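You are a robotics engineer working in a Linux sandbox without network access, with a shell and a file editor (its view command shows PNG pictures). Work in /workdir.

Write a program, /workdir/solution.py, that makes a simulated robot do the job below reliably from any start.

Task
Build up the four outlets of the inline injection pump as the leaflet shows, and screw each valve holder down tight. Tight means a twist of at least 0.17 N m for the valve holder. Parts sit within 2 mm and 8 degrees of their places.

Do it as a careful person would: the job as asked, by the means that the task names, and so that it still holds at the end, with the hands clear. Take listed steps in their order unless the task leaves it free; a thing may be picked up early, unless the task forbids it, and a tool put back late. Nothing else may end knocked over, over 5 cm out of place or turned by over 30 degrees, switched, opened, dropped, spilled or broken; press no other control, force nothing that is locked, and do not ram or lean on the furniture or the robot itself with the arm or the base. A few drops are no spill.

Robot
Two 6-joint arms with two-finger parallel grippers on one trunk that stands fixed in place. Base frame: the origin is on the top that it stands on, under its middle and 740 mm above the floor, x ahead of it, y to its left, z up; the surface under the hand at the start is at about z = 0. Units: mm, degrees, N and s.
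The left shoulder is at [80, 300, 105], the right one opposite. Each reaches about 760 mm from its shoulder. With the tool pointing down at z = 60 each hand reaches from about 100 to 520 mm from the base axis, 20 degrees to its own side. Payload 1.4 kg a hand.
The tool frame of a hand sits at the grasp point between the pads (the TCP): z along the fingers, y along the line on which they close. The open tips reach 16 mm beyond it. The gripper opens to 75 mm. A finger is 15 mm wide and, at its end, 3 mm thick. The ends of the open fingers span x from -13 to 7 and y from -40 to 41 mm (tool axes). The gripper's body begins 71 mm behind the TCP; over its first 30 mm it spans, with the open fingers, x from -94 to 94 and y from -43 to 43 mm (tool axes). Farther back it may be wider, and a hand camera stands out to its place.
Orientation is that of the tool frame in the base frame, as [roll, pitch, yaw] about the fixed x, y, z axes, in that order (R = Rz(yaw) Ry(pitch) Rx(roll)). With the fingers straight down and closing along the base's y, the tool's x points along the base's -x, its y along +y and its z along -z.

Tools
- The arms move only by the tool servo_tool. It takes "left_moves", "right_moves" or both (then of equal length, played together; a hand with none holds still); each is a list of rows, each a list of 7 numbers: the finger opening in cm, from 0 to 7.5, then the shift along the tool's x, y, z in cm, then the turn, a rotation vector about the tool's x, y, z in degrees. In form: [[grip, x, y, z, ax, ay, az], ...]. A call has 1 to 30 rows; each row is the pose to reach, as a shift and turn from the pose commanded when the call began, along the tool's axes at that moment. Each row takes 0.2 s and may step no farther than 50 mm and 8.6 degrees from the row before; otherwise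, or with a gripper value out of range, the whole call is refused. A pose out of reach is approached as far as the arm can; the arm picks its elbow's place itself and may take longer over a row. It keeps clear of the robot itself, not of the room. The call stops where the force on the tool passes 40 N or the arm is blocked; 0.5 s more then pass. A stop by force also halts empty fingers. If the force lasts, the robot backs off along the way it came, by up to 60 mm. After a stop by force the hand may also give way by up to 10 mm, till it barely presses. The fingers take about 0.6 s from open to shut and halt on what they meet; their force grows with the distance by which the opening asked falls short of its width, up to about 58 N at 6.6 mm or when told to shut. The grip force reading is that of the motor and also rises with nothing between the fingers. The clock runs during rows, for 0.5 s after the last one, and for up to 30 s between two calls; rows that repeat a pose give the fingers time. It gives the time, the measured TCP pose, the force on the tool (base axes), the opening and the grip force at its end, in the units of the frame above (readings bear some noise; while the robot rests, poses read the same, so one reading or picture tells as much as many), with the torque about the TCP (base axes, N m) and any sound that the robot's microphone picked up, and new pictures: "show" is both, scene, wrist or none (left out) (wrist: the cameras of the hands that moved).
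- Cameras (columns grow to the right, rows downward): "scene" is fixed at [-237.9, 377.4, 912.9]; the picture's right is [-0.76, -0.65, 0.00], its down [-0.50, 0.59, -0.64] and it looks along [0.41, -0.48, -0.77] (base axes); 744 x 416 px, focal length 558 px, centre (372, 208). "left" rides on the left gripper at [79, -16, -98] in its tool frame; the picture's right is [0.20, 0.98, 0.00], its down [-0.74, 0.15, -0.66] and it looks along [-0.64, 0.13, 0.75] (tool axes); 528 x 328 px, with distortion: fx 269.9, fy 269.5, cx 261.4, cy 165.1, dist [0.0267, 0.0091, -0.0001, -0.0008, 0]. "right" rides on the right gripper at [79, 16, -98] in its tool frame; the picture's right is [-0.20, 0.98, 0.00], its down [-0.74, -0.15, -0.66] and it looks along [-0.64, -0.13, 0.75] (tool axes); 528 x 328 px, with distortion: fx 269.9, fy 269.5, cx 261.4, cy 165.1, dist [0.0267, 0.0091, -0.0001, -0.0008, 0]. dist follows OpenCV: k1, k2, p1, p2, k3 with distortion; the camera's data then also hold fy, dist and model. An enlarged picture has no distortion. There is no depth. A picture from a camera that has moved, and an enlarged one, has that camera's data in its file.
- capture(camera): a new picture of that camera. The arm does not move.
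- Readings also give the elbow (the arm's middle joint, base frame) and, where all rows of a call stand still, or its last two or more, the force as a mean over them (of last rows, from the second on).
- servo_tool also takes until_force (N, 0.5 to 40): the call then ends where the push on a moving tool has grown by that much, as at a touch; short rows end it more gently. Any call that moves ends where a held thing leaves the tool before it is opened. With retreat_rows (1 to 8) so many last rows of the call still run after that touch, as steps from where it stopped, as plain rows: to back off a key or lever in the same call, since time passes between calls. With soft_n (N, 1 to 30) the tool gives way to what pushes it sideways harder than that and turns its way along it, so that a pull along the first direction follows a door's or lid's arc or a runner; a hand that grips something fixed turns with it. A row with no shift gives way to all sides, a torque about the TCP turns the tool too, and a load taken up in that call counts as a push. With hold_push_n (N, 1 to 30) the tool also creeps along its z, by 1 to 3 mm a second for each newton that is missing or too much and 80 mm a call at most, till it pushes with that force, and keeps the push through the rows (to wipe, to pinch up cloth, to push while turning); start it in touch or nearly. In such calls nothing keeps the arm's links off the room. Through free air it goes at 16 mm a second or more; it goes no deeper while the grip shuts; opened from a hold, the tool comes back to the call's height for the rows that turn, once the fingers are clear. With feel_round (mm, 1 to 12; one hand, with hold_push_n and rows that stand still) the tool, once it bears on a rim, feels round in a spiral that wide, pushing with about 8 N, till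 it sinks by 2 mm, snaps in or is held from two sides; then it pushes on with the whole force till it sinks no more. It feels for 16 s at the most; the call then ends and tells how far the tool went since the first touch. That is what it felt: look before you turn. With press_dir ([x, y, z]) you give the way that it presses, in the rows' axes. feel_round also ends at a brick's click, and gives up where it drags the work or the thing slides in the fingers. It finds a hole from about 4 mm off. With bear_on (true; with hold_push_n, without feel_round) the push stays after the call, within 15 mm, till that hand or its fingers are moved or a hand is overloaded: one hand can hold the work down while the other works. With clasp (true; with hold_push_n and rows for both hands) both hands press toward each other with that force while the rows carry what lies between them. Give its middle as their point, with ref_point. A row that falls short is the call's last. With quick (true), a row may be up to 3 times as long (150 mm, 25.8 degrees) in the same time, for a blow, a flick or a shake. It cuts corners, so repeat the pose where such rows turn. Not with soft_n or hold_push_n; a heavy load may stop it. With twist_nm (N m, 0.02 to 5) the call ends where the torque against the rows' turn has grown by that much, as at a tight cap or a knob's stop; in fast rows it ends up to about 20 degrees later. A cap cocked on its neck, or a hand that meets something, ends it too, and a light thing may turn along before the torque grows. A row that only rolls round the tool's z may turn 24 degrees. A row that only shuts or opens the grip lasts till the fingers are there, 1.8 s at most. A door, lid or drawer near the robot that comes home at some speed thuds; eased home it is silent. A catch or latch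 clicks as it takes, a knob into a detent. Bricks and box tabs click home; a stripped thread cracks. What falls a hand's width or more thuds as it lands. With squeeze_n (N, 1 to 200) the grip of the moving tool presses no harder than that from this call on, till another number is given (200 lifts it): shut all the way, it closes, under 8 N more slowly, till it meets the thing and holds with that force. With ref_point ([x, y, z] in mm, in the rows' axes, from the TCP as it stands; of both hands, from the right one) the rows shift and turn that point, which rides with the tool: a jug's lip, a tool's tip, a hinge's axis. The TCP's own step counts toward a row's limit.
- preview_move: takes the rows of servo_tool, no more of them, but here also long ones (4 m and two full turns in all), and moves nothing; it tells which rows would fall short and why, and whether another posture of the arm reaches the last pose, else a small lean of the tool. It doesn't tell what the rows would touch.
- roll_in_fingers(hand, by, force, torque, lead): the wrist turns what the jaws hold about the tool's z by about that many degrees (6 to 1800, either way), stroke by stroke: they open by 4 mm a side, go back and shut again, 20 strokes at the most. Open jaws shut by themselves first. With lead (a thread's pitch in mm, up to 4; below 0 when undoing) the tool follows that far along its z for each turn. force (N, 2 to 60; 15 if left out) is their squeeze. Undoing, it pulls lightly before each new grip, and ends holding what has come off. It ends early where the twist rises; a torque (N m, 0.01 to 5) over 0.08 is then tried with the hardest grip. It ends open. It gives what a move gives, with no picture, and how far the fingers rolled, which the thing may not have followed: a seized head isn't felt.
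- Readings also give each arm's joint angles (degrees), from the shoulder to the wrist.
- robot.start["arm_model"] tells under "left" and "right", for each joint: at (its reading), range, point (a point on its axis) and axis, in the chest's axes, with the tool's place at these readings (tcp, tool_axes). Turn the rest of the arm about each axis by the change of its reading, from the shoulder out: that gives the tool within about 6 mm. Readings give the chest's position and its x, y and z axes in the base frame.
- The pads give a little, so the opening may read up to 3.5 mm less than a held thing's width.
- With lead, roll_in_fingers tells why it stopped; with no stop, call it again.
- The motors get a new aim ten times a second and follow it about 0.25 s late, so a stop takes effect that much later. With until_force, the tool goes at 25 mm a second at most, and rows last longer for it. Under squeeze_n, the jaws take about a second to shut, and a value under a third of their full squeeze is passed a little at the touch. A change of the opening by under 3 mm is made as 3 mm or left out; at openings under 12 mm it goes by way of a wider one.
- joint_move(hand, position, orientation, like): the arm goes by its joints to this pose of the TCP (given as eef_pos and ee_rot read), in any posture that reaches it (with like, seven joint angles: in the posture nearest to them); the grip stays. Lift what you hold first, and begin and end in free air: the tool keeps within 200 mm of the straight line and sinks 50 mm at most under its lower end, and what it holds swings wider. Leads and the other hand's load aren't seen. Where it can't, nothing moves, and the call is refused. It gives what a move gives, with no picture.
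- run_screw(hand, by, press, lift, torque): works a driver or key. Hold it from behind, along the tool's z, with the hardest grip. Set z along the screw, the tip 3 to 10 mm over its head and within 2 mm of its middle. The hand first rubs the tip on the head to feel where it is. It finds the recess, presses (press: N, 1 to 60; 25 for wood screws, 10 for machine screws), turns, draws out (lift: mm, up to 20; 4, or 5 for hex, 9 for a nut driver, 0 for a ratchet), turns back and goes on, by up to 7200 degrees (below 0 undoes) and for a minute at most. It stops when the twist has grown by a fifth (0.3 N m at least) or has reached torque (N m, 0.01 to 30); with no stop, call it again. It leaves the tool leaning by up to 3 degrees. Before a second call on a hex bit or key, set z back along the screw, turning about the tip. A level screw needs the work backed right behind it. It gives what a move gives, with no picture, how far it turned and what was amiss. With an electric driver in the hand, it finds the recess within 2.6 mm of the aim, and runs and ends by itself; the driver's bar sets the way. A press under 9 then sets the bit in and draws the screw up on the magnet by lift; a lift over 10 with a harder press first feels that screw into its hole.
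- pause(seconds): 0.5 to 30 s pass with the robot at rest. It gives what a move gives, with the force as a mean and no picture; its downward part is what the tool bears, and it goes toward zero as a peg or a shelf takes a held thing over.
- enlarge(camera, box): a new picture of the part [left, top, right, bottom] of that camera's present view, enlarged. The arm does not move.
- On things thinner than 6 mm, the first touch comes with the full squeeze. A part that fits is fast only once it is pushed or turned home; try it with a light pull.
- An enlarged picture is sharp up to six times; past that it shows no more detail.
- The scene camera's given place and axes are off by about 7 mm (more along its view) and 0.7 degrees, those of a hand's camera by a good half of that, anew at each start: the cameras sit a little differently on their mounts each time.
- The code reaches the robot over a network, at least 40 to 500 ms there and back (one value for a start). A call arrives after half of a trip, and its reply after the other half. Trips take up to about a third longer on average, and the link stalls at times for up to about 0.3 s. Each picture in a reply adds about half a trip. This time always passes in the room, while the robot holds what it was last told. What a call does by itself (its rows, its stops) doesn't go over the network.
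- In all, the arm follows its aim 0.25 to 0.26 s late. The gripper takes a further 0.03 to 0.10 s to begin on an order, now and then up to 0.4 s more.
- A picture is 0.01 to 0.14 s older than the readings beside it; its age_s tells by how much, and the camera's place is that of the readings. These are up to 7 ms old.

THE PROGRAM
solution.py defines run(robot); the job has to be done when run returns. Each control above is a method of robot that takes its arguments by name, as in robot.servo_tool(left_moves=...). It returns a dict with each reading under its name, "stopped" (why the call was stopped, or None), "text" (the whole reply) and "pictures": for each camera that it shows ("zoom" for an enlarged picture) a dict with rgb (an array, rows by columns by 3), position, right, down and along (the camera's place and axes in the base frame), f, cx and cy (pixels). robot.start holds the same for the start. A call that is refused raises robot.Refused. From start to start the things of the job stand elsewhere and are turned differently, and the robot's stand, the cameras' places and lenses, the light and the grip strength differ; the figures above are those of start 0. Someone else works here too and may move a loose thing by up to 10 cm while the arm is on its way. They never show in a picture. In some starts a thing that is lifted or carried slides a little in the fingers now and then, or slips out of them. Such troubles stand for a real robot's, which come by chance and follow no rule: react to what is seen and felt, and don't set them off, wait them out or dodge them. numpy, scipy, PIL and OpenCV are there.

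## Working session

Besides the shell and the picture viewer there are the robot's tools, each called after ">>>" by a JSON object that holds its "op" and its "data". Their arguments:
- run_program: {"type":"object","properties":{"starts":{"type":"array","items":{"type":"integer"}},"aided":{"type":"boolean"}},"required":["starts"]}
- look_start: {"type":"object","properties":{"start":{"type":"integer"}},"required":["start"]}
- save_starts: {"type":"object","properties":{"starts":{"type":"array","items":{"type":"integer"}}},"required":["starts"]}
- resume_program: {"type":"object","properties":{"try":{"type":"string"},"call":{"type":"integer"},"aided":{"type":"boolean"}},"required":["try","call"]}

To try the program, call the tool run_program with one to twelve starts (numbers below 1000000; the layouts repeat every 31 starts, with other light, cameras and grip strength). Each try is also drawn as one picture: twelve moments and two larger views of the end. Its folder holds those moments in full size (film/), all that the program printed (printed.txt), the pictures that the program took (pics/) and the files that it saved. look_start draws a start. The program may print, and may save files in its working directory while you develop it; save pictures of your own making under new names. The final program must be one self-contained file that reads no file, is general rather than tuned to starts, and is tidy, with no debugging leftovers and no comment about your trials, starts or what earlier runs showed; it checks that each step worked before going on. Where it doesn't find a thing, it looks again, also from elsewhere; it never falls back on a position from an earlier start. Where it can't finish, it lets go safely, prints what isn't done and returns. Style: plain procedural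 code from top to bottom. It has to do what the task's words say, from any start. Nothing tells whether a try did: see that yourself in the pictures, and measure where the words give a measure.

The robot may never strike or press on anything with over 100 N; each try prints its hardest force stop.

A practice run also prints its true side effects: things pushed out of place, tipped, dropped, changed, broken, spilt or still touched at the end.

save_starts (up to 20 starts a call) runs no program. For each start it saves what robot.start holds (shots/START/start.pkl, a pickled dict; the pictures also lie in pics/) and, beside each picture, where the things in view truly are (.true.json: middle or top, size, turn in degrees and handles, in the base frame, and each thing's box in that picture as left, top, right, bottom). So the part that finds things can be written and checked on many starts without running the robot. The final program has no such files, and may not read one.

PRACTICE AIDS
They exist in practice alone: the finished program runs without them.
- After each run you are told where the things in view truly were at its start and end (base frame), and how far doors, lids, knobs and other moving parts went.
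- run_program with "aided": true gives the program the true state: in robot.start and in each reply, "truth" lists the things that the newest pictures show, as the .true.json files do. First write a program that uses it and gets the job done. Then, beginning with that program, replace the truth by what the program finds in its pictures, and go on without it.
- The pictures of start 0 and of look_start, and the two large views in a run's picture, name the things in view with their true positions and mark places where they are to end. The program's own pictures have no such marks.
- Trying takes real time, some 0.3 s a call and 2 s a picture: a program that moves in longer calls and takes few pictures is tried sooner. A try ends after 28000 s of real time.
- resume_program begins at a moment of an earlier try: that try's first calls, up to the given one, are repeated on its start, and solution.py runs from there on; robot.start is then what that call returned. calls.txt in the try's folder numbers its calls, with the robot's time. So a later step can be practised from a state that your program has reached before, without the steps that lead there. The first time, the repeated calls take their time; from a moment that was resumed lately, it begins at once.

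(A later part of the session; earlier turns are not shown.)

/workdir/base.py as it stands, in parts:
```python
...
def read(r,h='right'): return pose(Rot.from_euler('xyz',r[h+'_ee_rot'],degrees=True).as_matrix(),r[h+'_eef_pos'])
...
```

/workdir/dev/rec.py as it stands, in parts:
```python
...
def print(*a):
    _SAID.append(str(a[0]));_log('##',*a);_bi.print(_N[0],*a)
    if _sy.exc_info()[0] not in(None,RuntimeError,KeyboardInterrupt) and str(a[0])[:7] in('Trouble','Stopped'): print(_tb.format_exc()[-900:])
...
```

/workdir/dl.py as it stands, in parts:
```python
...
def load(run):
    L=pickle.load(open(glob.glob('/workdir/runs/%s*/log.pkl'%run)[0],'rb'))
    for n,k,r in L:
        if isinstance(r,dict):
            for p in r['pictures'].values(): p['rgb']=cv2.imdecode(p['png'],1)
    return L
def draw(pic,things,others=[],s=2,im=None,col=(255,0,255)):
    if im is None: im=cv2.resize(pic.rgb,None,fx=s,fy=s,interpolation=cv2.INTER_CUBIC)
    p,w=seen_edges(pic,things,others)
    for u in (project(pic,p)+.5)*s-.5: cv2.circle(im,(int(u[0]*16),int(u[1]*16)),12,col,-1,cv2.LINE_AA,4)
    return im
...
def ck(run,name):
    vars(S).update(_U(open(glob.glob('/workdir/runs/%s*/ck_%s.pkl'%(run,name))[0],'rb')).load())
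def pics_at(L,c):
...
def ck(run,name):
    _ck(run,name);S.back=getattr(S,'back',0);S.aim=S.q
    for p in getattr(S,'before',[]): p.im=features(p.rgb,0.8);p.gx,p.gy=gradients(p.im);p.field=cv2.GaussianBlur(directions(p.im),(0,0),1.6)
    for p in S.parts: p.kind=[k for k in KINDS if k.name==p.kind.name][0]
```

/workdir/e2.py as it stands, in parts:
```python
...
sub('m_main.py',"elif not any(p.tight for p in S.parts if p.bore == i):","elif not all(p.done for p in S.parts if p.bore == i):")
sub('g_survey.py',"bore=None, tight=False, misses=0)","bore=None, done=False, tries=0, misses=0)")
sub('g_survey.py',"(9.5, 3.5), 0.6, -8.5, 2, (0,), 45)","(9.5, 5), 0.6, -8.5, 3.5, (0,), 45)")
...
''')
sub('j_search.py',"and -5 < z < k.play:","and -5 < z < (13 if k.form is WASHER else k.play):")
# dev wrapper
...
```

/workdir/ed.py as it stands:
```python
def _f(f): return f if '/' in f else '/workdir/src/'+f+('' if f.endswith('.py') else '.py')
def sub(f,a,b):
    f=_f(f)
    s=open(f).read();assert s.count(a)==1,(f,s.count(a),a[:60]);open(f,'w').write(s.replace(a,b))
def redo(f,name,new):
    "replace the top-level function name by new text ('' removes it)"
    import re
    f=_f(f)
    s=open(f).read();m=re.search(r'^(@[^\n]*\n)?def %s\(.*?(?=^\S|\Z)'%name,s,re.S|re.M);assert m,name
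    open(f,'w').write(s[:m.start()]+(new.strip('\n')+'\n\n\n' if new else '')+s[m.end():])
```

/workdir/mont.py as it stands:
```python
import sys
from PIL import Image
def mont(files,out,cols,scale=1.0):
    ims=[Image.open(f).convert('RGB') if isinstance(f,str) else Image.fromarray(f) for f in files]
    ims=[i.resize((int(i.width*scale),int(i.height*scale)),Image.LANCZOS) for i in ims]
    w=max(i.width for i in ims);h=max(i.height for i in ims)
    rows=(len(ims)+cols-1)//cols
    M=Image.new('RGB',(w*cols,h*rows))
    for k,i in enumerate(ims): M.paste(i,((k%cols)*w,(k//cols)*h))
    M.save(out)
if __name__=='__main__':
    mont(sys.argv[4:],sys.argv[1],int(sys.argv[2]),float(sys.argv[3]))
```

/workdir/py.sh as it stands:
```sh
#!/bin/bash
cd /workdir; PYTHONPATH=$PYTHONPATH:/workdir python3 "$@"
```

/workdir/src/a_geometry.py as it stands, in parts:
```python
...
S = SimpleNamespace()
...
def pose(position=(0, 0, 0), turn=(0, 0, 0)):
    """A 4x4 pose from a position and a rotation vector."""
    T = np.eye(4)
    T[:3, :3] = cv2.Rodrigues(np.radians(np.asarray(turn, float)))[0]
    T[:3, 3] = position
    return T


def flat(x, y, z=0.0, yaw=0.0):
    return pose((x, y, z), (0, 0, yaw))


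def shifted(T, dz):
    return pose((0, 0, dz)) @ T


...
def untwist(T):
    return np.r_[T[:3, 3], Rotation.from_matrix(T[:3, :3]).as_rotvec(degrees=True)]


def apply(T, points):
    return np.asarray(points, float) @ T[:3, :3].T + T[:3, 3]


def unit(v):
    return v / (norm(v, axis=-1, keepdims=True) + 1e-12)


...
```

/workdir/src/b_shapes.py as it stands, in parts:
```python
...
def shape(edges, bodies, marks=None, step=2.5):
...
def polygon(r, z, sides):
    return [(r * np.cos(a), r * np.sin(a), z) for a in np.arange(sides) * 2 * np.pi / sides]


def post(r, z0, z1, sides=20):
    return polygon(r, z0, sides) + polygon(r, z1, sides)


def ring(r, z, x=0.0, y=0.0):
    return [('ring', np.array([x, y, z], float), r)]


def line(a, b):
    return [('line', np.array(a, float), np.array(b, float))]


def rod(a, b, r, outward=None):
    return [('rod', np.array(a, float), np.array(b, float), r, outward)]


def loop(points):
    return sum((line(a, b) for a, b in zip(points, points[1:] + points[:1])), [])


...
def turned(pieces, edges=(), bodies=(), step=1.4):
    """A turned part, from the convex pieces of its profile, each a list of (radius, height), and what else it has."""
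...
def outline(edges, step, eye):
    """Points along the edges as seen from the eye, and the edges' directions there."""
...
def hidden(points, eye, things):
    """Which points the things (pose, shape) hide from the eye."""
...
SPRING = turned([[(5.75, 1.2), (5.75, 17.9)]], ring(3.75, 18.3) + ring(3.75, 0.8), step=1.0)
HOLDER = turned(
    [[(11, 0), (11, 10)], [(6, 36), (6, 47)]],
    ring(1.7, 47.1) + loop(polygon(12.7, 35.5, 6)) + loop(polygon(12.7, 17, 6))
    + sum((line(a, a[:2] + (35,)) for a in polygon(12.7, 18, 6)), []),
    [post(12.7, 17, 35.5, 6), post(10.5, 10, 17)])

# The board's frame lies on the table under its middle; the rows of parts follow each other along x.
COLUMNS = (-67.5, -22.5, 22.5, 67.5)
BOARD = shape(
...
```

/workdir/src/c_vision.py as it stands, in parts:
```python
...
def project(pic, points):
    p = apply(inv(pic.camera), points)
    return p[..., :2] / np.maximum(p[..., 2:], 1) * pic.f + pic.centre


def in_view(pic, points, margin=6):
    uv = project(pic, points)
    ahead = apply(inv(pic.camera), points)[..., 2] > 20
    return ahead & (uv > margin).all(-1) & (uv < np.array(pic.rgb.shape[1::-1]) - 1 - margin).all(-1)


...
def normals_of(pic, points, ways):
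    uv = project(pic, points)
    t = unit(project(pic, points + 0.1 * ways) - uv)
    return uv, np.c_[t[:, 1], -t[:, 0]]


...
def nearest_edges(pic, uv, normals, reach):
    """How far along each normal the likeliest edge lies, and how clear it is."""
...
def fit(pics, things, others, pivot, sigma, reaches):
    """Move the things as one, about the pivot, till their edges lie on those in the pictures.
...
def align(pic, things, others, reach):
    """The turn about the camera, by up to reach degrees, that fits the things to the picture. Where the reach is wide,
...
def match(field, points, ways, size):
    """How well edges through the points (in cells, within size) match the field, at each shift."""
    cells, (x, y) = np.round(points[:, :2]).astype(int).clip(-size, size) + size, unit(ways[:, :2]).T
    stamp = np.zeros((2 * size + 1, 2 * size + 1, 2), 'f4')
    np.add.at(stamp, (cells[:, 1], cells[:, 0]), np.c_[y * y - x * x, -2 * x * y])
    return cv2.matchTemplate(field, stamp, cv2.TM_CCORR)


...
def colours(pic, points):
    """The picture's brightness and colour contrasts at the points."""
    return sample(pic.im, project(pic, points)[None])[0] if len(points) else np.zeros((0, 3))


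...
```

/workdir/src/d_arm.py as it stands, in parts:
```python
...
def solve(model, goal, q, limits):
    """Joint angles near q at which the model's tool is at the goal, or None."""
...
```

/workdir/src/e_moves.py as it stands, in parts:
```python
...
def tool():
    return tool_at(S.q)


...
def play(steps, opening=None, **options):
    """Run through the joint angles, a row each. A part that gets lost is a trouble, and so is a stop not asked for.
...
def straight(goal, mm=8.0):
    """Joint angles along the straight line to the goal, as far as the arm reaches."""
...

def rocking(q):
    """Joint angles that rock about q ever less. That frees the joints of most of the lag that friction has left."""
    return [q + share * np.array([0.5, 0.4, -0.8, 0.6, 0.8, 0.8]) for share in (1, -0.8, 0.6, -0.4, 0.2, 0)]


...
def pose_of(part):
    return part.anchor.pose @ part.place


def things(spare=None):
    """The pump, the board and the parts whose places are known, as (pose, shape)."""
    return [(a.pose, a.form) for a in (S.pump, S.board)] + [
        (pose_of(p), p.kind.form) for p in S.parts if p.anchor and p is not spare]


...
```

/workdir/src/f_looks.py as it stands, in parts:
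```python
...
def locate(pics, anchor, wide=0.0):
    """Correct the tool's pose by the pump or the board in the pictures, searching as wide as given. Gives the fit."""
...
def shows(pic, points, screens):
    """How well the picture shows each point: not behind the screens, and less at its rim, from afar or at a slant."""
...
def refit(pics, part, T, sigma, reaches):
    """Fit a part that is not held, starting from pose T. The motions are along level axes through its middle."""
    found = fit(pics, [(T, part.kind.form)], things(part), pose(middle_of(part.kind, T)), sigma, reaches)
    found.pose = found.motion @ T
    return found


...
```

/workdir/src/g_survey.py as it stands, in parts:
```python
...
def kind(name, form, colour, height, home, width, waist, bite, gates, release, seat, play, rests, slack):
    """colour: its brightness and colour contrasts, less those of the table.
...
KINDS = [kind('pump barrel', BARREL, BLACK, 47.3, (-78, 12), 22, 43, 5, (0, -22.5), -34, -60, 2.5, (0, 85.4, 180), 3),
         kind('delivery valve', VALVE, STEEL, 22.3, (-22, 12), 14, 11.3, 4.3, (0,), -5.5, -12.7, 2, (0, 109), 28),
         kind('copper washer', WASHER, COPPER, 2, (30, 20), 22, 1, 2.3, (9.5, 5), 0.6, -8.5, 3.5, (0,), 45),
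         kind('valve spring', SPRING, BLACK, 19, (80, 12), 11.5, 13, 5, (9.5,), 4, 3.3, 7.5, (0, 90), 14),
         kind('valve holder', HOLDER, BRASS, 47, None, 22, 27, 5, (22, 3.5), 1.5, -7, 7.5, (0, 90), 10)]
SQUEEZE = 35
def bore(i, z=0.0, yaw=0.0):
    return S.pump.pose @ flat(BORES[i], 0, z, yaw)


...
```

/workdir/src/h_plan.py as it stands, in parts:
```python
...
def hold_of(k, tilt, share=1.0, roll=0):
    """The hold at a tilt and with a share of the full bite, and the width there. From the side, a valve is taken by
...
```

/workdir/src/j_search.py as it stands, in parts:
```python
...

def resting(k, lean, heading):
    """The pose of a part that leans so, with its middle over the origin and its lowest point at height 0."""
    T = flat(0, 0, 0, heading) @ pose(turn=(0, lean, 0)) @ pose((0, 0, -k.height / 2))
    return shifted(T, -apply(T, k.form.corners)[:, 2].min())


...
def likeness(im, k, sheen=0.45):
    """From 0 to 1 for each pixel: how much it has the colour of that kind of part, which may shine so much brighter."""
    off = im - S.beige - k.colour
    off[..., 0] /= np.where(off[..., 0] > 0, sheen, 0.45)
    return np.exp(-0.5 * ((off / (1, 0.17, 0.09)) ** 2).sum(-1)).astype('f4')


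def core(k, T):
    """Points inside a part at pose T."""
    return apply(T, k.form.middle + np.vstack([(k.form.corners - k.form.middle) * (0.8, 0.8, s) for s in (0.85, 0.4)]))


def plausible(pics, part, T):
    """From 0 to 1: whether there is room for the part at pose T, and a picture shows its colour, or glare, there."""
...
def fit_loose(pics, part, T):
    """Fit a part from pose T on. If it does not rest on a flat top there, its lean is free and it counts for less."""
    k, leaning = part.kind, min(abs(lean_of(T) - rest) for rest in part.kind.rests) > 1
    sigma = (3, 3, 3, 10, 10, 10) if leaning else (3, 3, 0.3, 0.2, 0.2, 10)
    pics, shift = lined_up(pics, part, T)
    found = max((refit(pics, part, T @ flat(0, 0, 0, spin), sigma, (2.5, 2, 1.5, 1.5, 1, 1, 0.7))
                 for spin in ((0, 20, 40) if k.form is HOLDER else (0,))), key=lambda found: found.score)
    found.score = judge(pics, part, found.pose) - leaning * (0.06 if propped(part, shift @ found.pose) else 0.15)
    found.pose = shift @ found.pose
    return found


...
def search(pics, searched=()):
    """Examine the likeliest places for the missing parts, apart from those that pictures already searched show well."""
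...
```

View /tmp/m2.png

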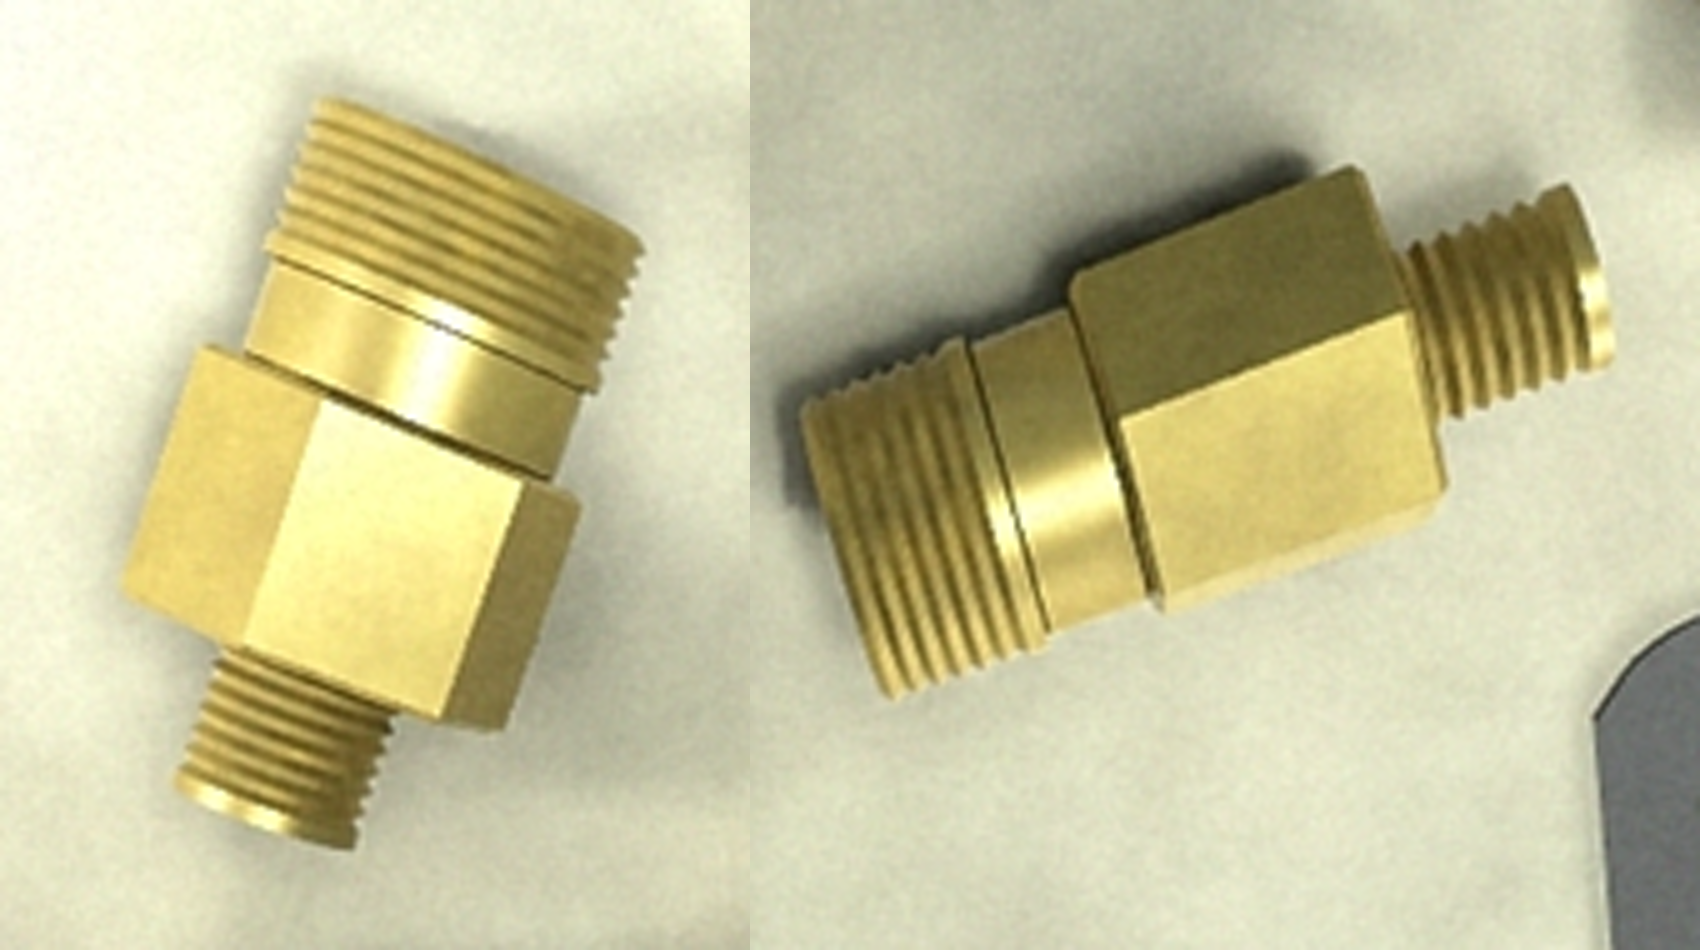

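```bash
cd /workdir && cat > t24.py <<'E'
from dl import *
import re
def make(p):
    return turned([[(p.r0,p.z0),(p.r0,p.z1)],[(p.rn,p.zn),(p.rn,p.H)]],
      ring(p.rh,p.H+.1)+loop(polygon(p.R,p.h1,6))+loop(polygon(p.R2,p.h2,6))+loop(polygon(p.R,p.h0,6))+sum((line((*a[:2],19.5),(*a[:2],35)) for a in polygon(p.R,18,6)),[])+ring(p.r2,p.z2)+rod((0,0,12.5),(0,0,17.5),p.r2),
      [post(p.R,p.h0,p.h1,6)+polygon(p.R2,p.h2,6),post(p.r2-.05,p.z1,p.h0)])
P=dict(r0=11,z0=0.2,z1=11.1,rn=5.9,zn=36.8,H=47.2,rh=1.8,R=12.7,h1=35.5,h0=18.8,R2=12.1,h2=36.2,r2=10.2,z2=11.6)
def collect():
    D=[]
    for run,c in (('030_start3','692'),('030_start11','617')):
        L=load(run);ck(run,c);S.held=None;b=None;n=0
        for l in open('runs/%s/detail.txt'%run):
            m=re.search(r'PLAN valve holder bore (\d).*tilt\', (-?\d+)',l)
            if m: b=int(m[1]);tilt=int(m[2])
            m=re.match(r'\s*(\d+)    holder \[\s*(\S+)\s+(\S+)\s*\]',l)
            f=re.match(r'\s*(\d+)     foot \[\s*\S+\s+\S+\s+(\S+)\s*\]',l)
            e=re.match(r'\s*(\d+)     identify valve holder \((\S+) (\S+) (\S+) lean (\d+) head (\S+)\)',l)
            if e and int(e[5])<2 and abs(float(e[4]))<2:
              for c in range(int(e[1])-6,int(e[1])):
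                if L[c][2]['pictures'].get('right') and L[c+1][0]=='enlarge':
                    S.fix=np.eye(4);pics=pics_at(L,c);T=flat(float(e[2]),float(e[3]),0,float(e[6]))
                    part=SimpleNamespace(kind=KINDS[4]);T=align(pics[1],[(T,HOLDER)],[],3)@T
                    g=max((fit(pics[1:],[(T@flat(0,0,0,y),HOLDER)],[],T@flat(0,0,24),(3,3,3,.5,.5,5),(2,1.5,1,.6,.4)) for y in (0,)),key=lambda g:g.score)
                    if g.score>.55: D.append((pics[1],g.motion@T,run,c,'stand',[],np.array((2,2,2,.4,.4,3))))
            if f and b is not None and float(f[2])>15 and int(f[1])>617:
                c=int(f[1])-1
                while not L[c][2]['pictures'].get('right'): c-=1
                S.fix=np.eye(4);pics=pics_at(L,c);T=tool()@inv(hold_of(KINDS[4],tilt)[0])
                g=fit(pics[1:],[(T,HOLDER)],[],T@flat(0,0,24),(1,1,1,.5,1,1),(2,1.5,1,.6,.4))
                if g.score>.6 and n%2: D.append((pics[1],g.motion@T,run,c,'held',[],np.array((2,2,2,.6,.6,2))))
                n+=1
            if not m: continue
            n+=1
            if n%5!=1: continue
            c=int(m[1]);c-=1
            while not L[c][2]['pictures'].get('right'): c-=1
            S.fix=np.eye(4);pics=pics_at(L,c)
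            f=locate(pics,S.pump,3);f=locate(pics,S.pump);f=locate(pics,S.pump)
            if f.good: D.append((pics[1],bore(b,float(m[2]),float(m[3])),run,c,b,things(),np.array((.15,.15,.4,.2,.2,3))))
    return D
if __name__=='__main__':
    D=collect();names=list(P);th=np.array([P[a] for a in names],float);th0=th.copy()
    form=lambda t:make(SimpleNamespace(**dict(zip(names,t))))
    def free(F):
        for pic,T0,run,c,b,oth,sig in D:
            ray=unit(apply(T0,(0,0,27))-pic.camera[:3,3]);out=[]
            for d in (-2.5,0,2.5):
                T=pose(ray*d)@T0
                f=fit([pic],[(T,F)],oth,flat(*apply(T,(0,0,27))),(5,5,5,.2,.2,3),(1.5,1,.6,.4,.3,.3,.3));out.append('%5.2f (%.2f)'%(f.x[:3]@ray+d,f.score))
            print(run,c,b,*out,'ray z %.2f'%ray[2])
    poses=[d[1] for d in D]
    for it in range(8):
        F=form(th);Fs=[form(th+.01*e) for e in np.eye(len(th))];H=np.eye(len(th))*10;b=-10*(th-th0);H[5,5]+=1e4;b[5]+=1e4*(47.1-th[5])
        for j,(pic,T0,run,c,bb,oth,sig) in enumerate(D):
            f=fit([pic],[(poses[j],F)],oth,poses[j]@flat(0,0,27),sig*((.1,.1,1,.3,.3,1) if oth else (1,1,1,.3,.3,1)),(.5,.3));poses[j]=T=f.motion@poses[j]
            eye=apply(inv(T),pic.camera[:3,3]);p,w=outline(F.edges,F.step,eye);dp=[]
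            for G in Fs:
                pp=outline(G.edges,G.step,eye)[0];dp.append((pp-p)/.01 if pp.shape==p.shape else 0*p)
            W=apply(T,p);keep=in_view(pic,W)&~hidden(W,pic.camera[:3,3],[(T,F)]+oth+pic.cover);W=W[keep]
            uv,nr=normals_of(pic,W,(w@T[:3,:3].T)[keep]);off,wt=nearest_edges(pic,uv,nr,2.5);wt=wt/(1+off**2)
            pc=apply(inv(pic.camera),W);g=np.c_[nr,-(nr*pc[:,:2]).sum(1)/pc[:,2]]*pic.f/pc[:,2:]@pic.camera[:3,:3].T
            Jp=np.c_[g@T[:3,:3],np.radians(np.cross(W-T[:3,3],g))@T[:3,:3]];Jt=np.array([((d@T[:3,:3].T)[keep]*g).sum(1) for d in dp]).T
            A=Jp.T@(Jp*wt[:,None])+np.diag(1/np.square(sig))*4;B=Jp.T@(Jt*wt[:,None]);x0=untwist(inv(T0)@T);r=Jp.T@(wt*off)-x0/np.square(sig)*4*(1,1,1,1,1,0)
            H+=Jt.T@(Jt*wt[:,None])-B.T@np.linalg.solve(A,B);b+=Jt.T@(wt*off)-B.T@np.linalg.solve(A,r)
        th+=np.linalg.solve(H,b).clip(-.4,.4);print(dict(zip(names,th.round(2).tolist())))
    free(form(th));ims=[]
    for j in [[j for j,d in enumerate(D) if d[4]==w][n] for w,n in(('stand',1),('held',0),('held',-1),(2,1))]:
        p=D[j][0];T=poses[j];u=project(p,apply(T,(0,0,24)));s=3;a=cv2.resize(p.rgb,None,fx=s,fy=s,interpolation=cv2.INTER_CUBIC);a=(255*(a/255.)**.6).astype('u1')
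        im=draw(p,[(T,form(th))],D[j][5],s=s,im=a);x,y=(u*s).astype(int);x0=max(0,x-240);y0=min(max(0,y-450),im.shape[0]-900);ims.append(im[y0:y0+900,x0:x0+480])
    mont(ims,'/tmp/m1.png',4,1)
E
./py.sh t24.py
```

```text
{'r0': 11.0, 'z0': 0.38, 'z1': 11.29, 'rn': 5.94, 'zn': 36.78, 'H': 47.11, 'rh': 1.8, 'R': 12.71, 'h1': 35.5, 'h0': 18.68, 'R2': 12.06, 'h2': 36.2, 'r2': 10.27, 'z2': 11.6}
{'r0': 10.99, 'z0': 0.57, 'z1': 11.37, 'rn': 5.95, 'zn': 36.78, 'H': 47.11, 'rh': 1.8, 'R': 12.7, 'h1': 35.51, 'h0': 18.64, 'R2': 12.03, 'h2': 36.24, 'r2': 10.27, 'z2': 11.53}
{'r0': 10.97, 'z0': 0.71, 'z1': 11.32, 'rn': 5.96, 'zn': 36.78, 'H': 47.11, 'rh': 1.8, 'R': 12.7, 'h1': 35.5, 'h0': 18.64, 'R2': 12.01, 'h2': 36.25, 'r2': 10.26, 'z2': 11.51}
{'r0': 10.95, 'z0': 0.78, 'z1': 11.23, 'rn': 5.96, 'zn': 36.78, 'H': 47.11, 'rh': 1.8, 'R': 12.71, 'h1': 35.49, 'h0': 18.66, 'R2': 12.01, 'h2': 36.24, 'r2': 10.25, 'z2': 11.51}
{'r0': 10.94, 'z0': 0.79, 'z1': 11.21, 'rn': 5.96, 'zn': 36.78, 'H': 47.11, 'rh': 1.81, 'R': 12.71, 'h1': 35.48, 'h0': 18.66, 'R2': 12.01, 'h2': 36.23, 'r2': 10.2, 'z2': 11.51}
{'r0': 10.94, 'z0': 0.78, 'z1': 11.21, 'rn': 5.96, 'zn': 36.78, 'H': 47.11, 'rh': 1.81, 'R': 12.71, 'h1': 35.47, 'h0': 18.67, 'R2': 12.0, 'h2': 36.22, 'r2': 10.24, 'z2': 11.51}
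{'r0': 10.94, 'z0': 0.79, 'z1': 11.21, 'rn': 5.96, 'zn': 36.78, 'H': 47.11, 'rh': 1.81, 'R': 12.72, 'h1': 35.47, 'h0': 18.67, 'R2': 12.0, 'h2': 36.22, 'r2': 10.24, 'z2': 11.51}
{'r0': 10.94, 'z0': 0.79, 'z1': 11.21, 'rn': 5.96, 'zn': 36.78, 'H': 47.11, 'rh': 1.81, 'R': 12.72, 'h1': 35.47, 'h0': 18.67, 'R2': 12.0, 'h2': 36.21, 'r2': 10.2, 'z2': 11.51}
030_start3 44 stand -5.99 (0.74) -3.82 (0.74) -2.74 (0.73) ray z -0.99
030_start3 48 stand -1.06 (0.79) -1.07 (0.79) -1.05 (0.79) ray z -0.92
030_start3 51 stand -2.91 (0.70) -2.42 (0.70) -2.04 (0.70) ray z -0.99
030_start3 54 stand -0.97 (0.82) -0.96 (0.82) -0.95 (0.82) ray z -0.88
030_start3 57 stand -3.58 (0.74) -2.88 (0.74) -2.37 (0.74) ray z -0.99
030_start3 61 stand -1.40 (0.78) -1.37 (0.78) -1.32 (0.78) ray z -0.92
030_start3 65 stand -4.24 (0.71) -2.95 (0.71) -2.11 (0.72) ray z -0.99
030_start3 69 stand -1.21 (0.76) -1.18 (0.76) -1.15 (0.76) ray z -0.92
030_start3 711 held -1.87 (0.84) -1.86 (0.84) -1.86 (0.84) ray z -0.54
030_start3 719 held -1.91 (0.85) -1.90 (0.85) -1.90 (0.85) ray z -0.55
030_start3 808 3  0.33 (0.84)  0.33 (0.84)  0.34 (0.84) ray z -0.56
030_start3 850 3  0.13 (0.85)  0.14 (0.85)  0.14 (0.85) ray z -0.56
030_start3 893 3  0.21 (0.84)  0.22 (0.84)  0.22 (0.84) ray z -0.55
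030_start3 935 3  0.19 (0.84)  0.19 (0.84)  0.20 (0.84) ray z -0.56
030_start3 977 3  0.24 (0.84)  0.25 (0.84)  0.25 (0.84) ray z -0.56
030_start3 1020 held -2.52 (0.84) -2.52 (0.84) -2.51 (0.84) ray z -0.53
030_start3 1027 held -2.55 (0.84) -2.55 (0.84) -2.55 (0.84) ray z -0.52
030_start3 1106 stand -5.89 (0.75) -5.16 (0.73) -4.59 (0.73) ray z -0.99
030_start3 1110 stand -0.90 (0.80) -0.87 (0.80) -0.84 (0.80) ray z -0.91
030_start3 1135 held -2.17 (0.85) -2.17 (0.85) -2.16 (0.85) ray z -0.48
030_start3 1142 held -2.15 (0.84) -2.15 (0.84) -2.15 (0.84) ray z -0.48
030_start3 1149 held -2.33 (0.83) -2.32 (0.83) -2.27 (0.83) ray z -0.46
030_start3 1160 held -2.16 (0.83) -2.16 (0.83) -2.15 (0.83) ray z -0.47
030_start3 1294 held -2.14 (0.81) -2.14 (0.81) -2.12 (0.81) ray z -0.48
030_start3 1299 held -2.01 (0.83) -2.01 (0.83) -2.00 (0.83) ray z -0.48
030_start3 1357 2  0.27 (0.84)  0.28 (0.84)  0.29 (0.84) ray z -0.62
030_start3 1399 2  0.33 (0.84)  0.33 (0.84)  0.33 (0.84) ray z -0.62
030_start3 1441 2  0.36 (0.83)  0.37 (0.83)  0.37 (0.83) ray z -0.61
030_start3 1483 2  0.31 (0.83)  0.32 (0.83)  0.33 (0.83) ray z -0.61
030_start3 1544 held -2.30 (0.84) -2.29 (0.84) -2.29 (0.84) ray z -0.61
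030_start3 1585 1  0.44 (0.85)  0.45 (0.85)  0.45 (0.85) ray z -0.67
030_start3 1628 1  0.32 (0.85)  0.32 (0.85)  0.33 (0.85) ray z -0.67
030_start3 1670 1  0.42 (0.85)  0.42 (0.85)  0.43 (0.85) ray z -0.66
030_start3 1712 1  0.43 (0.84)  0.43 (0.84)  0.44 (0.84) ray z -0.67
030_start3 1770 held -2.57 (0.83) -2.57 (0.83) -2.56 (0.83) ray z -0.60
030_start3 1776 held -2.54 (0.84) -2.54 (0.84) -2.53 (0.84) ray z -0.60
030_start3 1786 held -2.52 (0.84) -2.52 (0.84) -2.51 (0.84) ray z -0.60
030_start3 1794 held -2.61 (0.83) -2.60 (0.83) -2.59 (0.83) ray z -0.60
030_start3 1799 held -2.52 (0.84) -2.51 (0.84) -2.51 (0.84) ray z -0.60
030_start3 1850 0  0.15 (0.83)  0.16 (0.83)  0.16 (0.83) ray z -0.72
030_start3 1893 0  0.28 (0.81)  0.28 (0.81)  0.29 (0.81) ray z -0.71
030_start11 44 stand  0.09 (0.80)  0.11 (0.80)  0.11 (0.80) ray z -0.98
030_start11 47 stand -1.21 (0.83) -1.19 (0.83) -1.14 (0.83) ray z -0.87
030_start11 51 stand  0.49 (0.77)  0.56 (0.77)  0.60 (0.77) ray z -0.98
030_start11 54 stand -0.50 (0.79) -0.49 (0.79) -0.48 (0.79) ray z -0.92
030_start11 65 stand  0.26 (0.79)  0.28 (0.80)  0.32 (0.80) ray z -0.99
030_start11 69 stand -0.91 (0.77) -0.89 (0.77) -0.88 (0.77) ray z -0.89
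030_start11 636 held -1.29 (0.81) -1.29 (0.81) -1.28 (0.81) ray z -0.57
030_start11 669 3 -0.01 (0.85) -0.00 (0.85) -0.00 (0.85) ray z -0.74
030_start11 710 3  0.17 (0.85)  0.17 (0.85)  0.17 (0.85) ray z -0.73
030_start11 750 3 -0.01 (0.86)  0.00 (0.86)  0.00 (0.86) ray z -0.74
030_start11 791 3  0.13 (0.86)  0.14 (0.86)  0.14 (0.86) ray z -0.74
030_start11 831 3  0.01 (0.84)  0.02 (0.84)  0.02 (0.84) ray z -0.73
030_start11 863 stand  0.55 (0.79)  0.62 (0.79)  0.63 (0.79) ray z -0.99
030_start11 867 stand -1.21 (0.84) -1.19 (0.84) -1.17 (0.84) ray z -0.91
030_start11 889 held -1.21 (0.83) -1.20 (0.83) -1.20 (0.83) ray z -0.63
030_start11 896 held -1.23 (0.83) -1.23 (0.83) -1.23 (0.83) ray z -0.63
030_start11 944 2  0.28 (0.85)  0.29 (0.85)  0.29 (0.85) ray z -0.73
030_start11 984 2  0.26 (0.84)  0.26 (0.84)  0.27 (0.84) ray z -0.73
030_start11 1024 2  0.24 (0.84)  0.24 (0.84)  0.25 (0.84) ray z -0.74
030_start11 1065 2  0.25 (0.83)  0.26 (0.83)  0.26 (0.83) ray z -0.73
030_start11 1118 stand  0.35 (0.77)  0.40 (0.77)  0.45 (0.77) ray z -0.99
030_start11 1122 stand -0.48 (0.83) -0.48 (0.83) -0.47 (0.83) ray z -0.87
030_start11 1138 held -1.45 (0.83) -1.45 (0.83) -1.44 (0.83) ray z -0.68
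030_start11 1144 held -1.52 (0.81) -1.52 (0.81) -1.51 (0.81) ray z -0.68
030_start11 1190 stand  0.52 (0.77)  0.60 (0.77)  0.67 (0.77) ray z -0.99
030_start11 1194 stand -0.41 (0.83) -0.42 (0.83) -0.40 (0.83) ray z -0.87
030_start11 1215 held -2.33 (0.81) -2.33 (0.81) -2.32 (0.81) ray z -0.67
030_start11 1222 held -2.54 (0.81) -2.54 (0.81) -2.54 (0.81) ray z -0.66
030_start11 1235 1 -0.21 (0.81) -0.19 (0.81) -0.18 (0.81) ray z -0.78
030_start11 1277 1  0.08 (0.77)  0.09 (0.77)  0.09 (0.77) ray z -0.78
030_start11 1317 1 -0.09 (0.77) -0.08 (0.77) -0.07 (0.77) ray z -0.78
030_start11 1376 stand  0.44 (0.76)  0.53 (0.76)  0.59 (0.76) ray z -0.99
030_start11 1380 stand -1.09 (0.85) -1.08 (0.85) -1.06 (0.85) ray z -0.91
030_start11 1403 held -2.18 (0.80) -2.17 (0.80) -2.17 (0.80) ray z -0.68
030_start11 1434 0 -0.31 (0.82) -0.30 (0.82) -0.30 (0.82) ray z -0.78
030_start11 1475 0 -0.25 (0.80) -0.24 (0.80) -0.23 (0.80) ray z -0.78
030_start11 1517 0 -0.02 (0.82) -0.01 (0.82)  0.00 (0.82) ray z -0.78
```

View /tmp/m1.png

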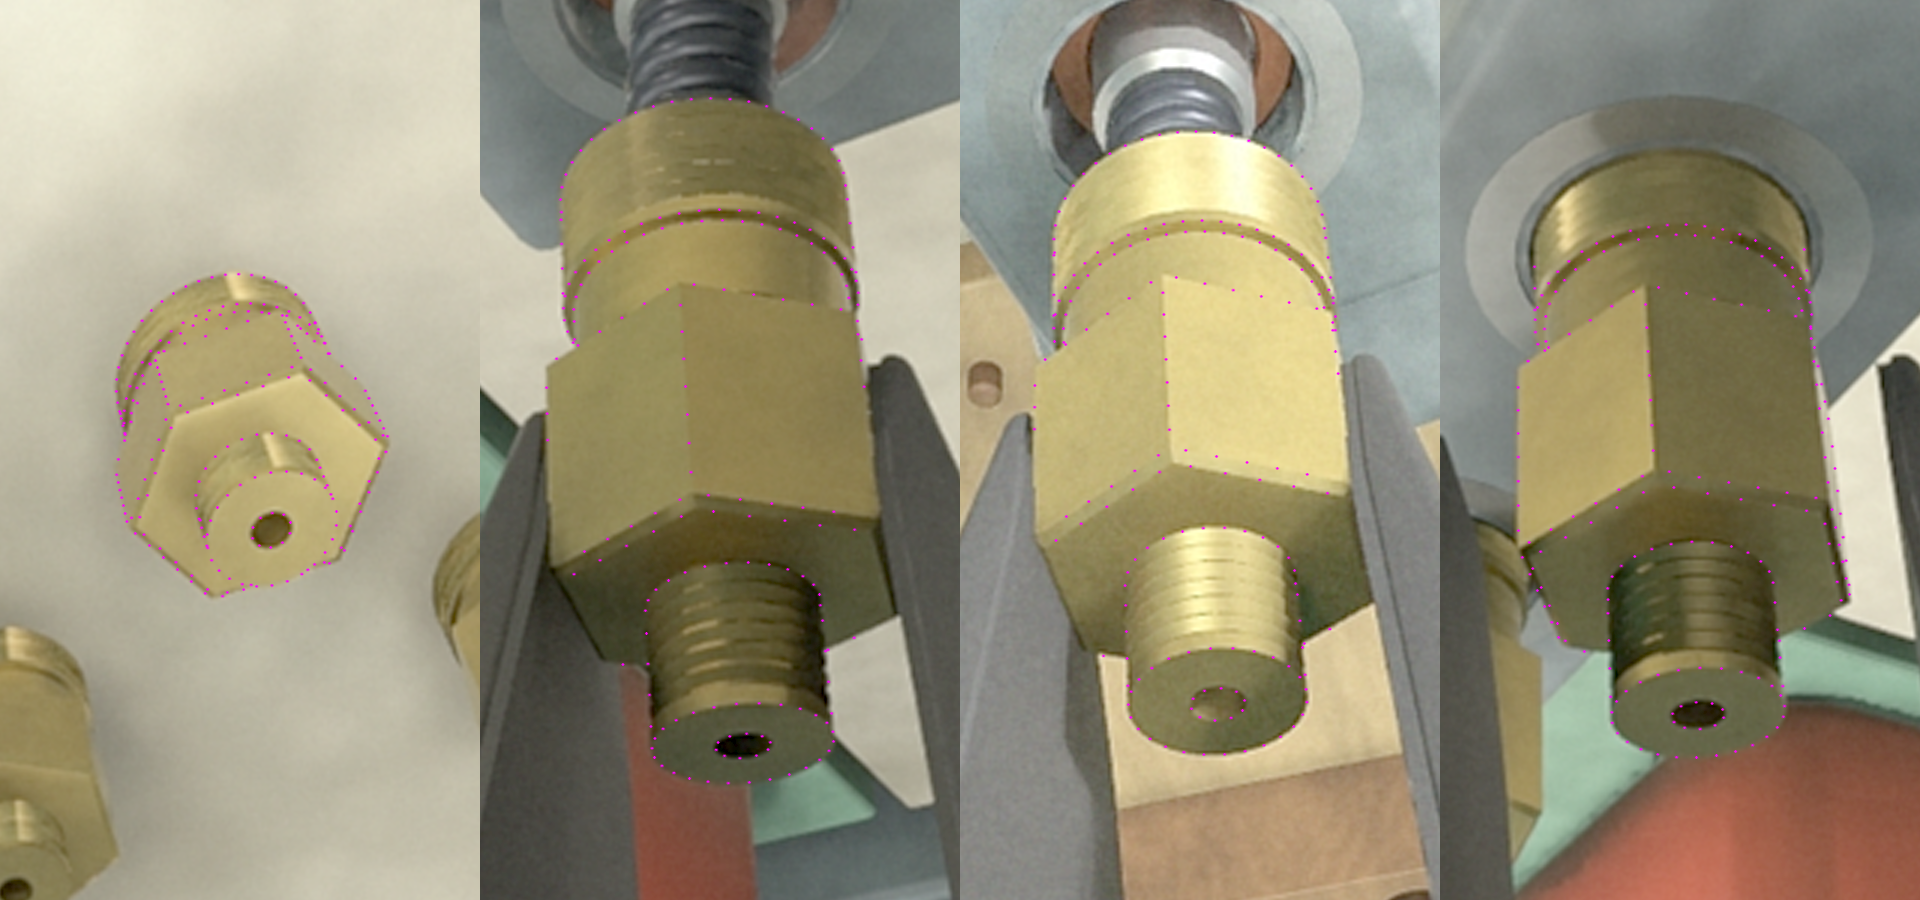

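```bash
cd /workdir && cat > /tmp/e.py <<'E'
from ed import *
s=open('src/b_shapes.py').read()
a=s.index('HOLDER = turned(');b=s.index("# The board's frame")
s=s[:a]+'''HOLDER = turned(
    [[(10.95, 0.8), (10.95, 11.2)], [(5.95, 36.8), (5.95, 47.1)]],
    ring(10.25, 11.5) + rod((0, 0, 12.5), (0, 0, 17.5), 10.25) + ring(1.8, 47.2)
    + sum((loop(polygon(r, z, 6)) for r, z in ((12.7, 18.7), (12.7, 35.5), (12, 36.2))), [])
    + sum((line(a, a[:2] + (35,)) for a in polygon(12.7, 19.5, 6)), []),
    [post(12.7, 18.7, 35.5, 6) + polygon(12, 36.2, 6), post(10.2, 0, 18.7)])

'''+s[b:]
open('src/b_shapes.py','w').write(s)
sub('g_survey',"(22, 3.5), 1.5, -7,","(22, 3.5), -1.4, -7,")
sub('j_search','''    found = max((refit(pics, part, T @ flat(0, 0, 0, spin), sigma, (2.5, 2, 1.5, 1.5, 1, 1, 0.7))
                 for spin in ((0, 20, 40) if k.form is HOLDER else (0,))), key=lambda found: found.score)
''','''    starts = [T @ flat(0, 0, 0, spin) for spin in ((0, 15, 30, 45) if k.form is HOLDER else (0,))]
    found = max((refit(pics, part, shifted(P, lowest(k, T) - lowest(k, P)), sigma, (2.5, 2, 1.5, 1.5, 1, 1, 0.7))
                 for P in starts), key=lambda found: found.score)
''')
sub('j_search','''def resting(k, lean, heading):''','''def lowest(k, T):
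    return apply(T, k.form.corners)[:, 2].min()


def resting(k, lean, heading):''')
sub('j_search',"return shifted(T, -apply(T, k.form.corners)[:, 2].min())","return shifted(T, -lowest(k, T))")
sub('d_arm' if 0 else 'e_moves','''def rocking(q):''','''def stir(goal, **options):
    """Circle about the goal, ever wider and then ever closer."""
    radii = np.interp(range(25), (0, 9, 15, 24), (0.5, 3, 3, 0))
    play([straight(pose(apply(flat(0, 0, 0, 60 * n), (r, 0, 0))) @ goal)[-1] for n, r in enumerate(radii)], **options)


def rocking(q):''')
E
./py.sh /tmp/e.py
cat > /tmp/a.py <<'E'
from dl import *
import re
def spring_seen(pic,part,held):
    pic.cover=pic.cover+held
    f=refit([pic],part,pose_of(part),(.5,.5,.5,4,4,.01),(1.5,1,.6))
    pts=core(part.kind,pose_of(part));vis=shows(pic,pts,things(part))>0
    return round(plausible([pic],part,pose_of(part)),2),round(float(likeness(colours(pic,pts[vis]),part.kind,.45).mean()),2),int(vis.sum()),round(f.score,2),f.count
for run,c0 in (('030_start3','692'),('030_start11','617')):
    L=load(run);ck(run,c0);S.held=None;b=None
    for l in open('runs/%s/detail.txt'%run):
        m=re.search(r'PLAN \w+ (\w+) bore (\d).*tilt\', (-?\d+)',l)
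        if m: what=m[1];b=int(m[2]);tilt=int(m[3]);n=0
        f=re.match(r'\s*(\d+)     foot \[\s*\S+\s+\S+\s+(\S+)\s*\]',l)
        if f and (what=='holder' and float(f[2])>15 or what=='washer' and float(f[2])<3) and n<4:
            n+=1;c=int(f[1])-1
            while not L[c][2]['pictures'].get('right'): c-=1
            S.fix=np.eye(4);pics=pics_at(L,c);locate(pics,S.pump,3);locate(pics,S.pump)
            bb=b if what=='holder' else (b+1 if b<3 else 2)
            part=[p for p in S.parts if p.bore==bb and p.kind.form is SPRING][0]
            held=[(tool()@inv(hold_of(KINDS[4],tilt)[0]),HOLDER)]*(what=='holder')
            print(run,c,what,b,f[2],spring_seen(pics[1],part,held))
E
./py.sh /tmp/a.py 2>&1 | grep -v Warn
```

```text
030_start3 464 washer 2 2.4 (1.0, 0.16, 30, np.float64(0.33), 25)
030_start3 538 washer 0 2.4 (1.0, 0.2, 67, np.float64(0.19), 64)
030_start3 709 holder 3 23.9 (1.0, 0.59, 40, np.float64(0.73), 33)
030_start3 711 holder 3 20.9 (1.0, 0.53, 36, np.float64(0.66), 32)
030_start3 716 holder 3 24.6 (1.0, 0.58, 42, np.float64(0.71), 34)
030_start3 719 holder 3 24.3 (1.0, 0.56, 40, np.float64(0.72), 33)
030_start3 1020 holder 2 24.7 (1.0, 0.47, 54, np.float64(0.49), 43)
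030_start3 1025 holder 2 24.6 (1.0, 0.51, 50, np.float64(0.53), 39)
030_start3 1027 holder 2 19.8 (1.0, 0.52, 46, np.float64(0.41), 34)
030_start3 1130 holder 2 25.3 (1.0, 0.61, 51, np.float64(0.6), 27)
030_start3 1135 holder 2 23.8 (1.0, 0.67, 45, np.float64(0.65), 31)
030_start3 1137 holder 2 20.8 (1.0, 0.66, 47, np.float64(0.46), 24)
030_start3 1142 holder 2 24.5 (1.0, 0.6, 44, np.float64(0.71), 33)
030_start3 1540 holder 1 25.8 (1.0, 0.58, 43, np.float64(0.55), 33)
030_start3 1544 holder 1 24.2 (1.0, 0.48, 38, np.float64(0.56), 31)
030_start3 1546 holder 1 18.1 (1.0, 0.43, 19, np.float64(0.48), 23)
030_start3 1770 holder 0 24.4 (1.0, 0.49, 51, np.float64(0.21), 42)
030_start3 1774 holder 0 24.6 (1.0, 0.46, 44, np.float64(0.25), 34)
030_start3 1776 holder 0 20.4 (1.0, 0.49, 34, np.float64(0.24), 31)
030_start3 1781 holder 0 25. (1.0, 0.48, 47, np.float64(0.42), 34)
030_start11 382 washer 3 1.5 (1.0, 0.31, 58, np.float64(0.26), 59)
030_start11 411 washer 2 1.7 (np.float64(0.98), 0.08, 73, np.float64(0.23), 79)
030_start11 494 washer 0 2.1 (1.0, 0.14, 70, np.float64(0.29), 75)
030_start11 633 holder 3 24.1 (1.0, 0.46, 38, np.float64(0.53), 33)
030_start11 636 holder 3 25. (1.0, 0.49, 41, np.float64(0.66), 34)
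030_start11 638 holder 3 19. (1.0, 0.43, 23, np.float64(0.51), 26)
030_start11 886 holder 2 24.8 (1.0, 0.68, 37, np.float64(0.51), 32)
030_start11 889 holder 2 24.7 (1.0, 0.62, 35, np.float64(0.6), 30)
030_start11 891 holder 2 20.6 (1.0, 0.63, 28, np.float64(0.53), 28)
030_start11 896 holder 2 24.1 (1.0, 0.66, 30, np.float64(0.74), 29)
030_start11 1138 holder 1 24.5 (1.0, 0.43, 34, np.float64(0.65), 31)
030_start11 1142 holder 1 24.3 (1.0, 0.49, 33, np.float64(0.68), 30)
030_start11 1144 holder 1 18.1 (np.float64(0.71), 0.29, 14, np.float64(0.58), 23)
030_start11 1213 holder 1 24. (1.0, 0.39, 34, np.float64(0.61), 30)
030_start11 1215 holder 1 21.3 (1.0, 0.45, 26, np.float64(0.64), 29)
030_start11 1220 holder 1 23.3 (1.0, 0.38, 32, np.float64(0.64), 30)
030_start11 1222 holder 1 18.6 (1.0, 0.36, 22, np.float64(0.7), 26)
030_start11 1401 holder 0 24.6 (1.0, 0.33, 33, np.float64(0.59), 31)
030_start11 1403 holder 0 18.5 (np.float64(0.84), 0.27, 14, np.float64(0.66), 23)
```

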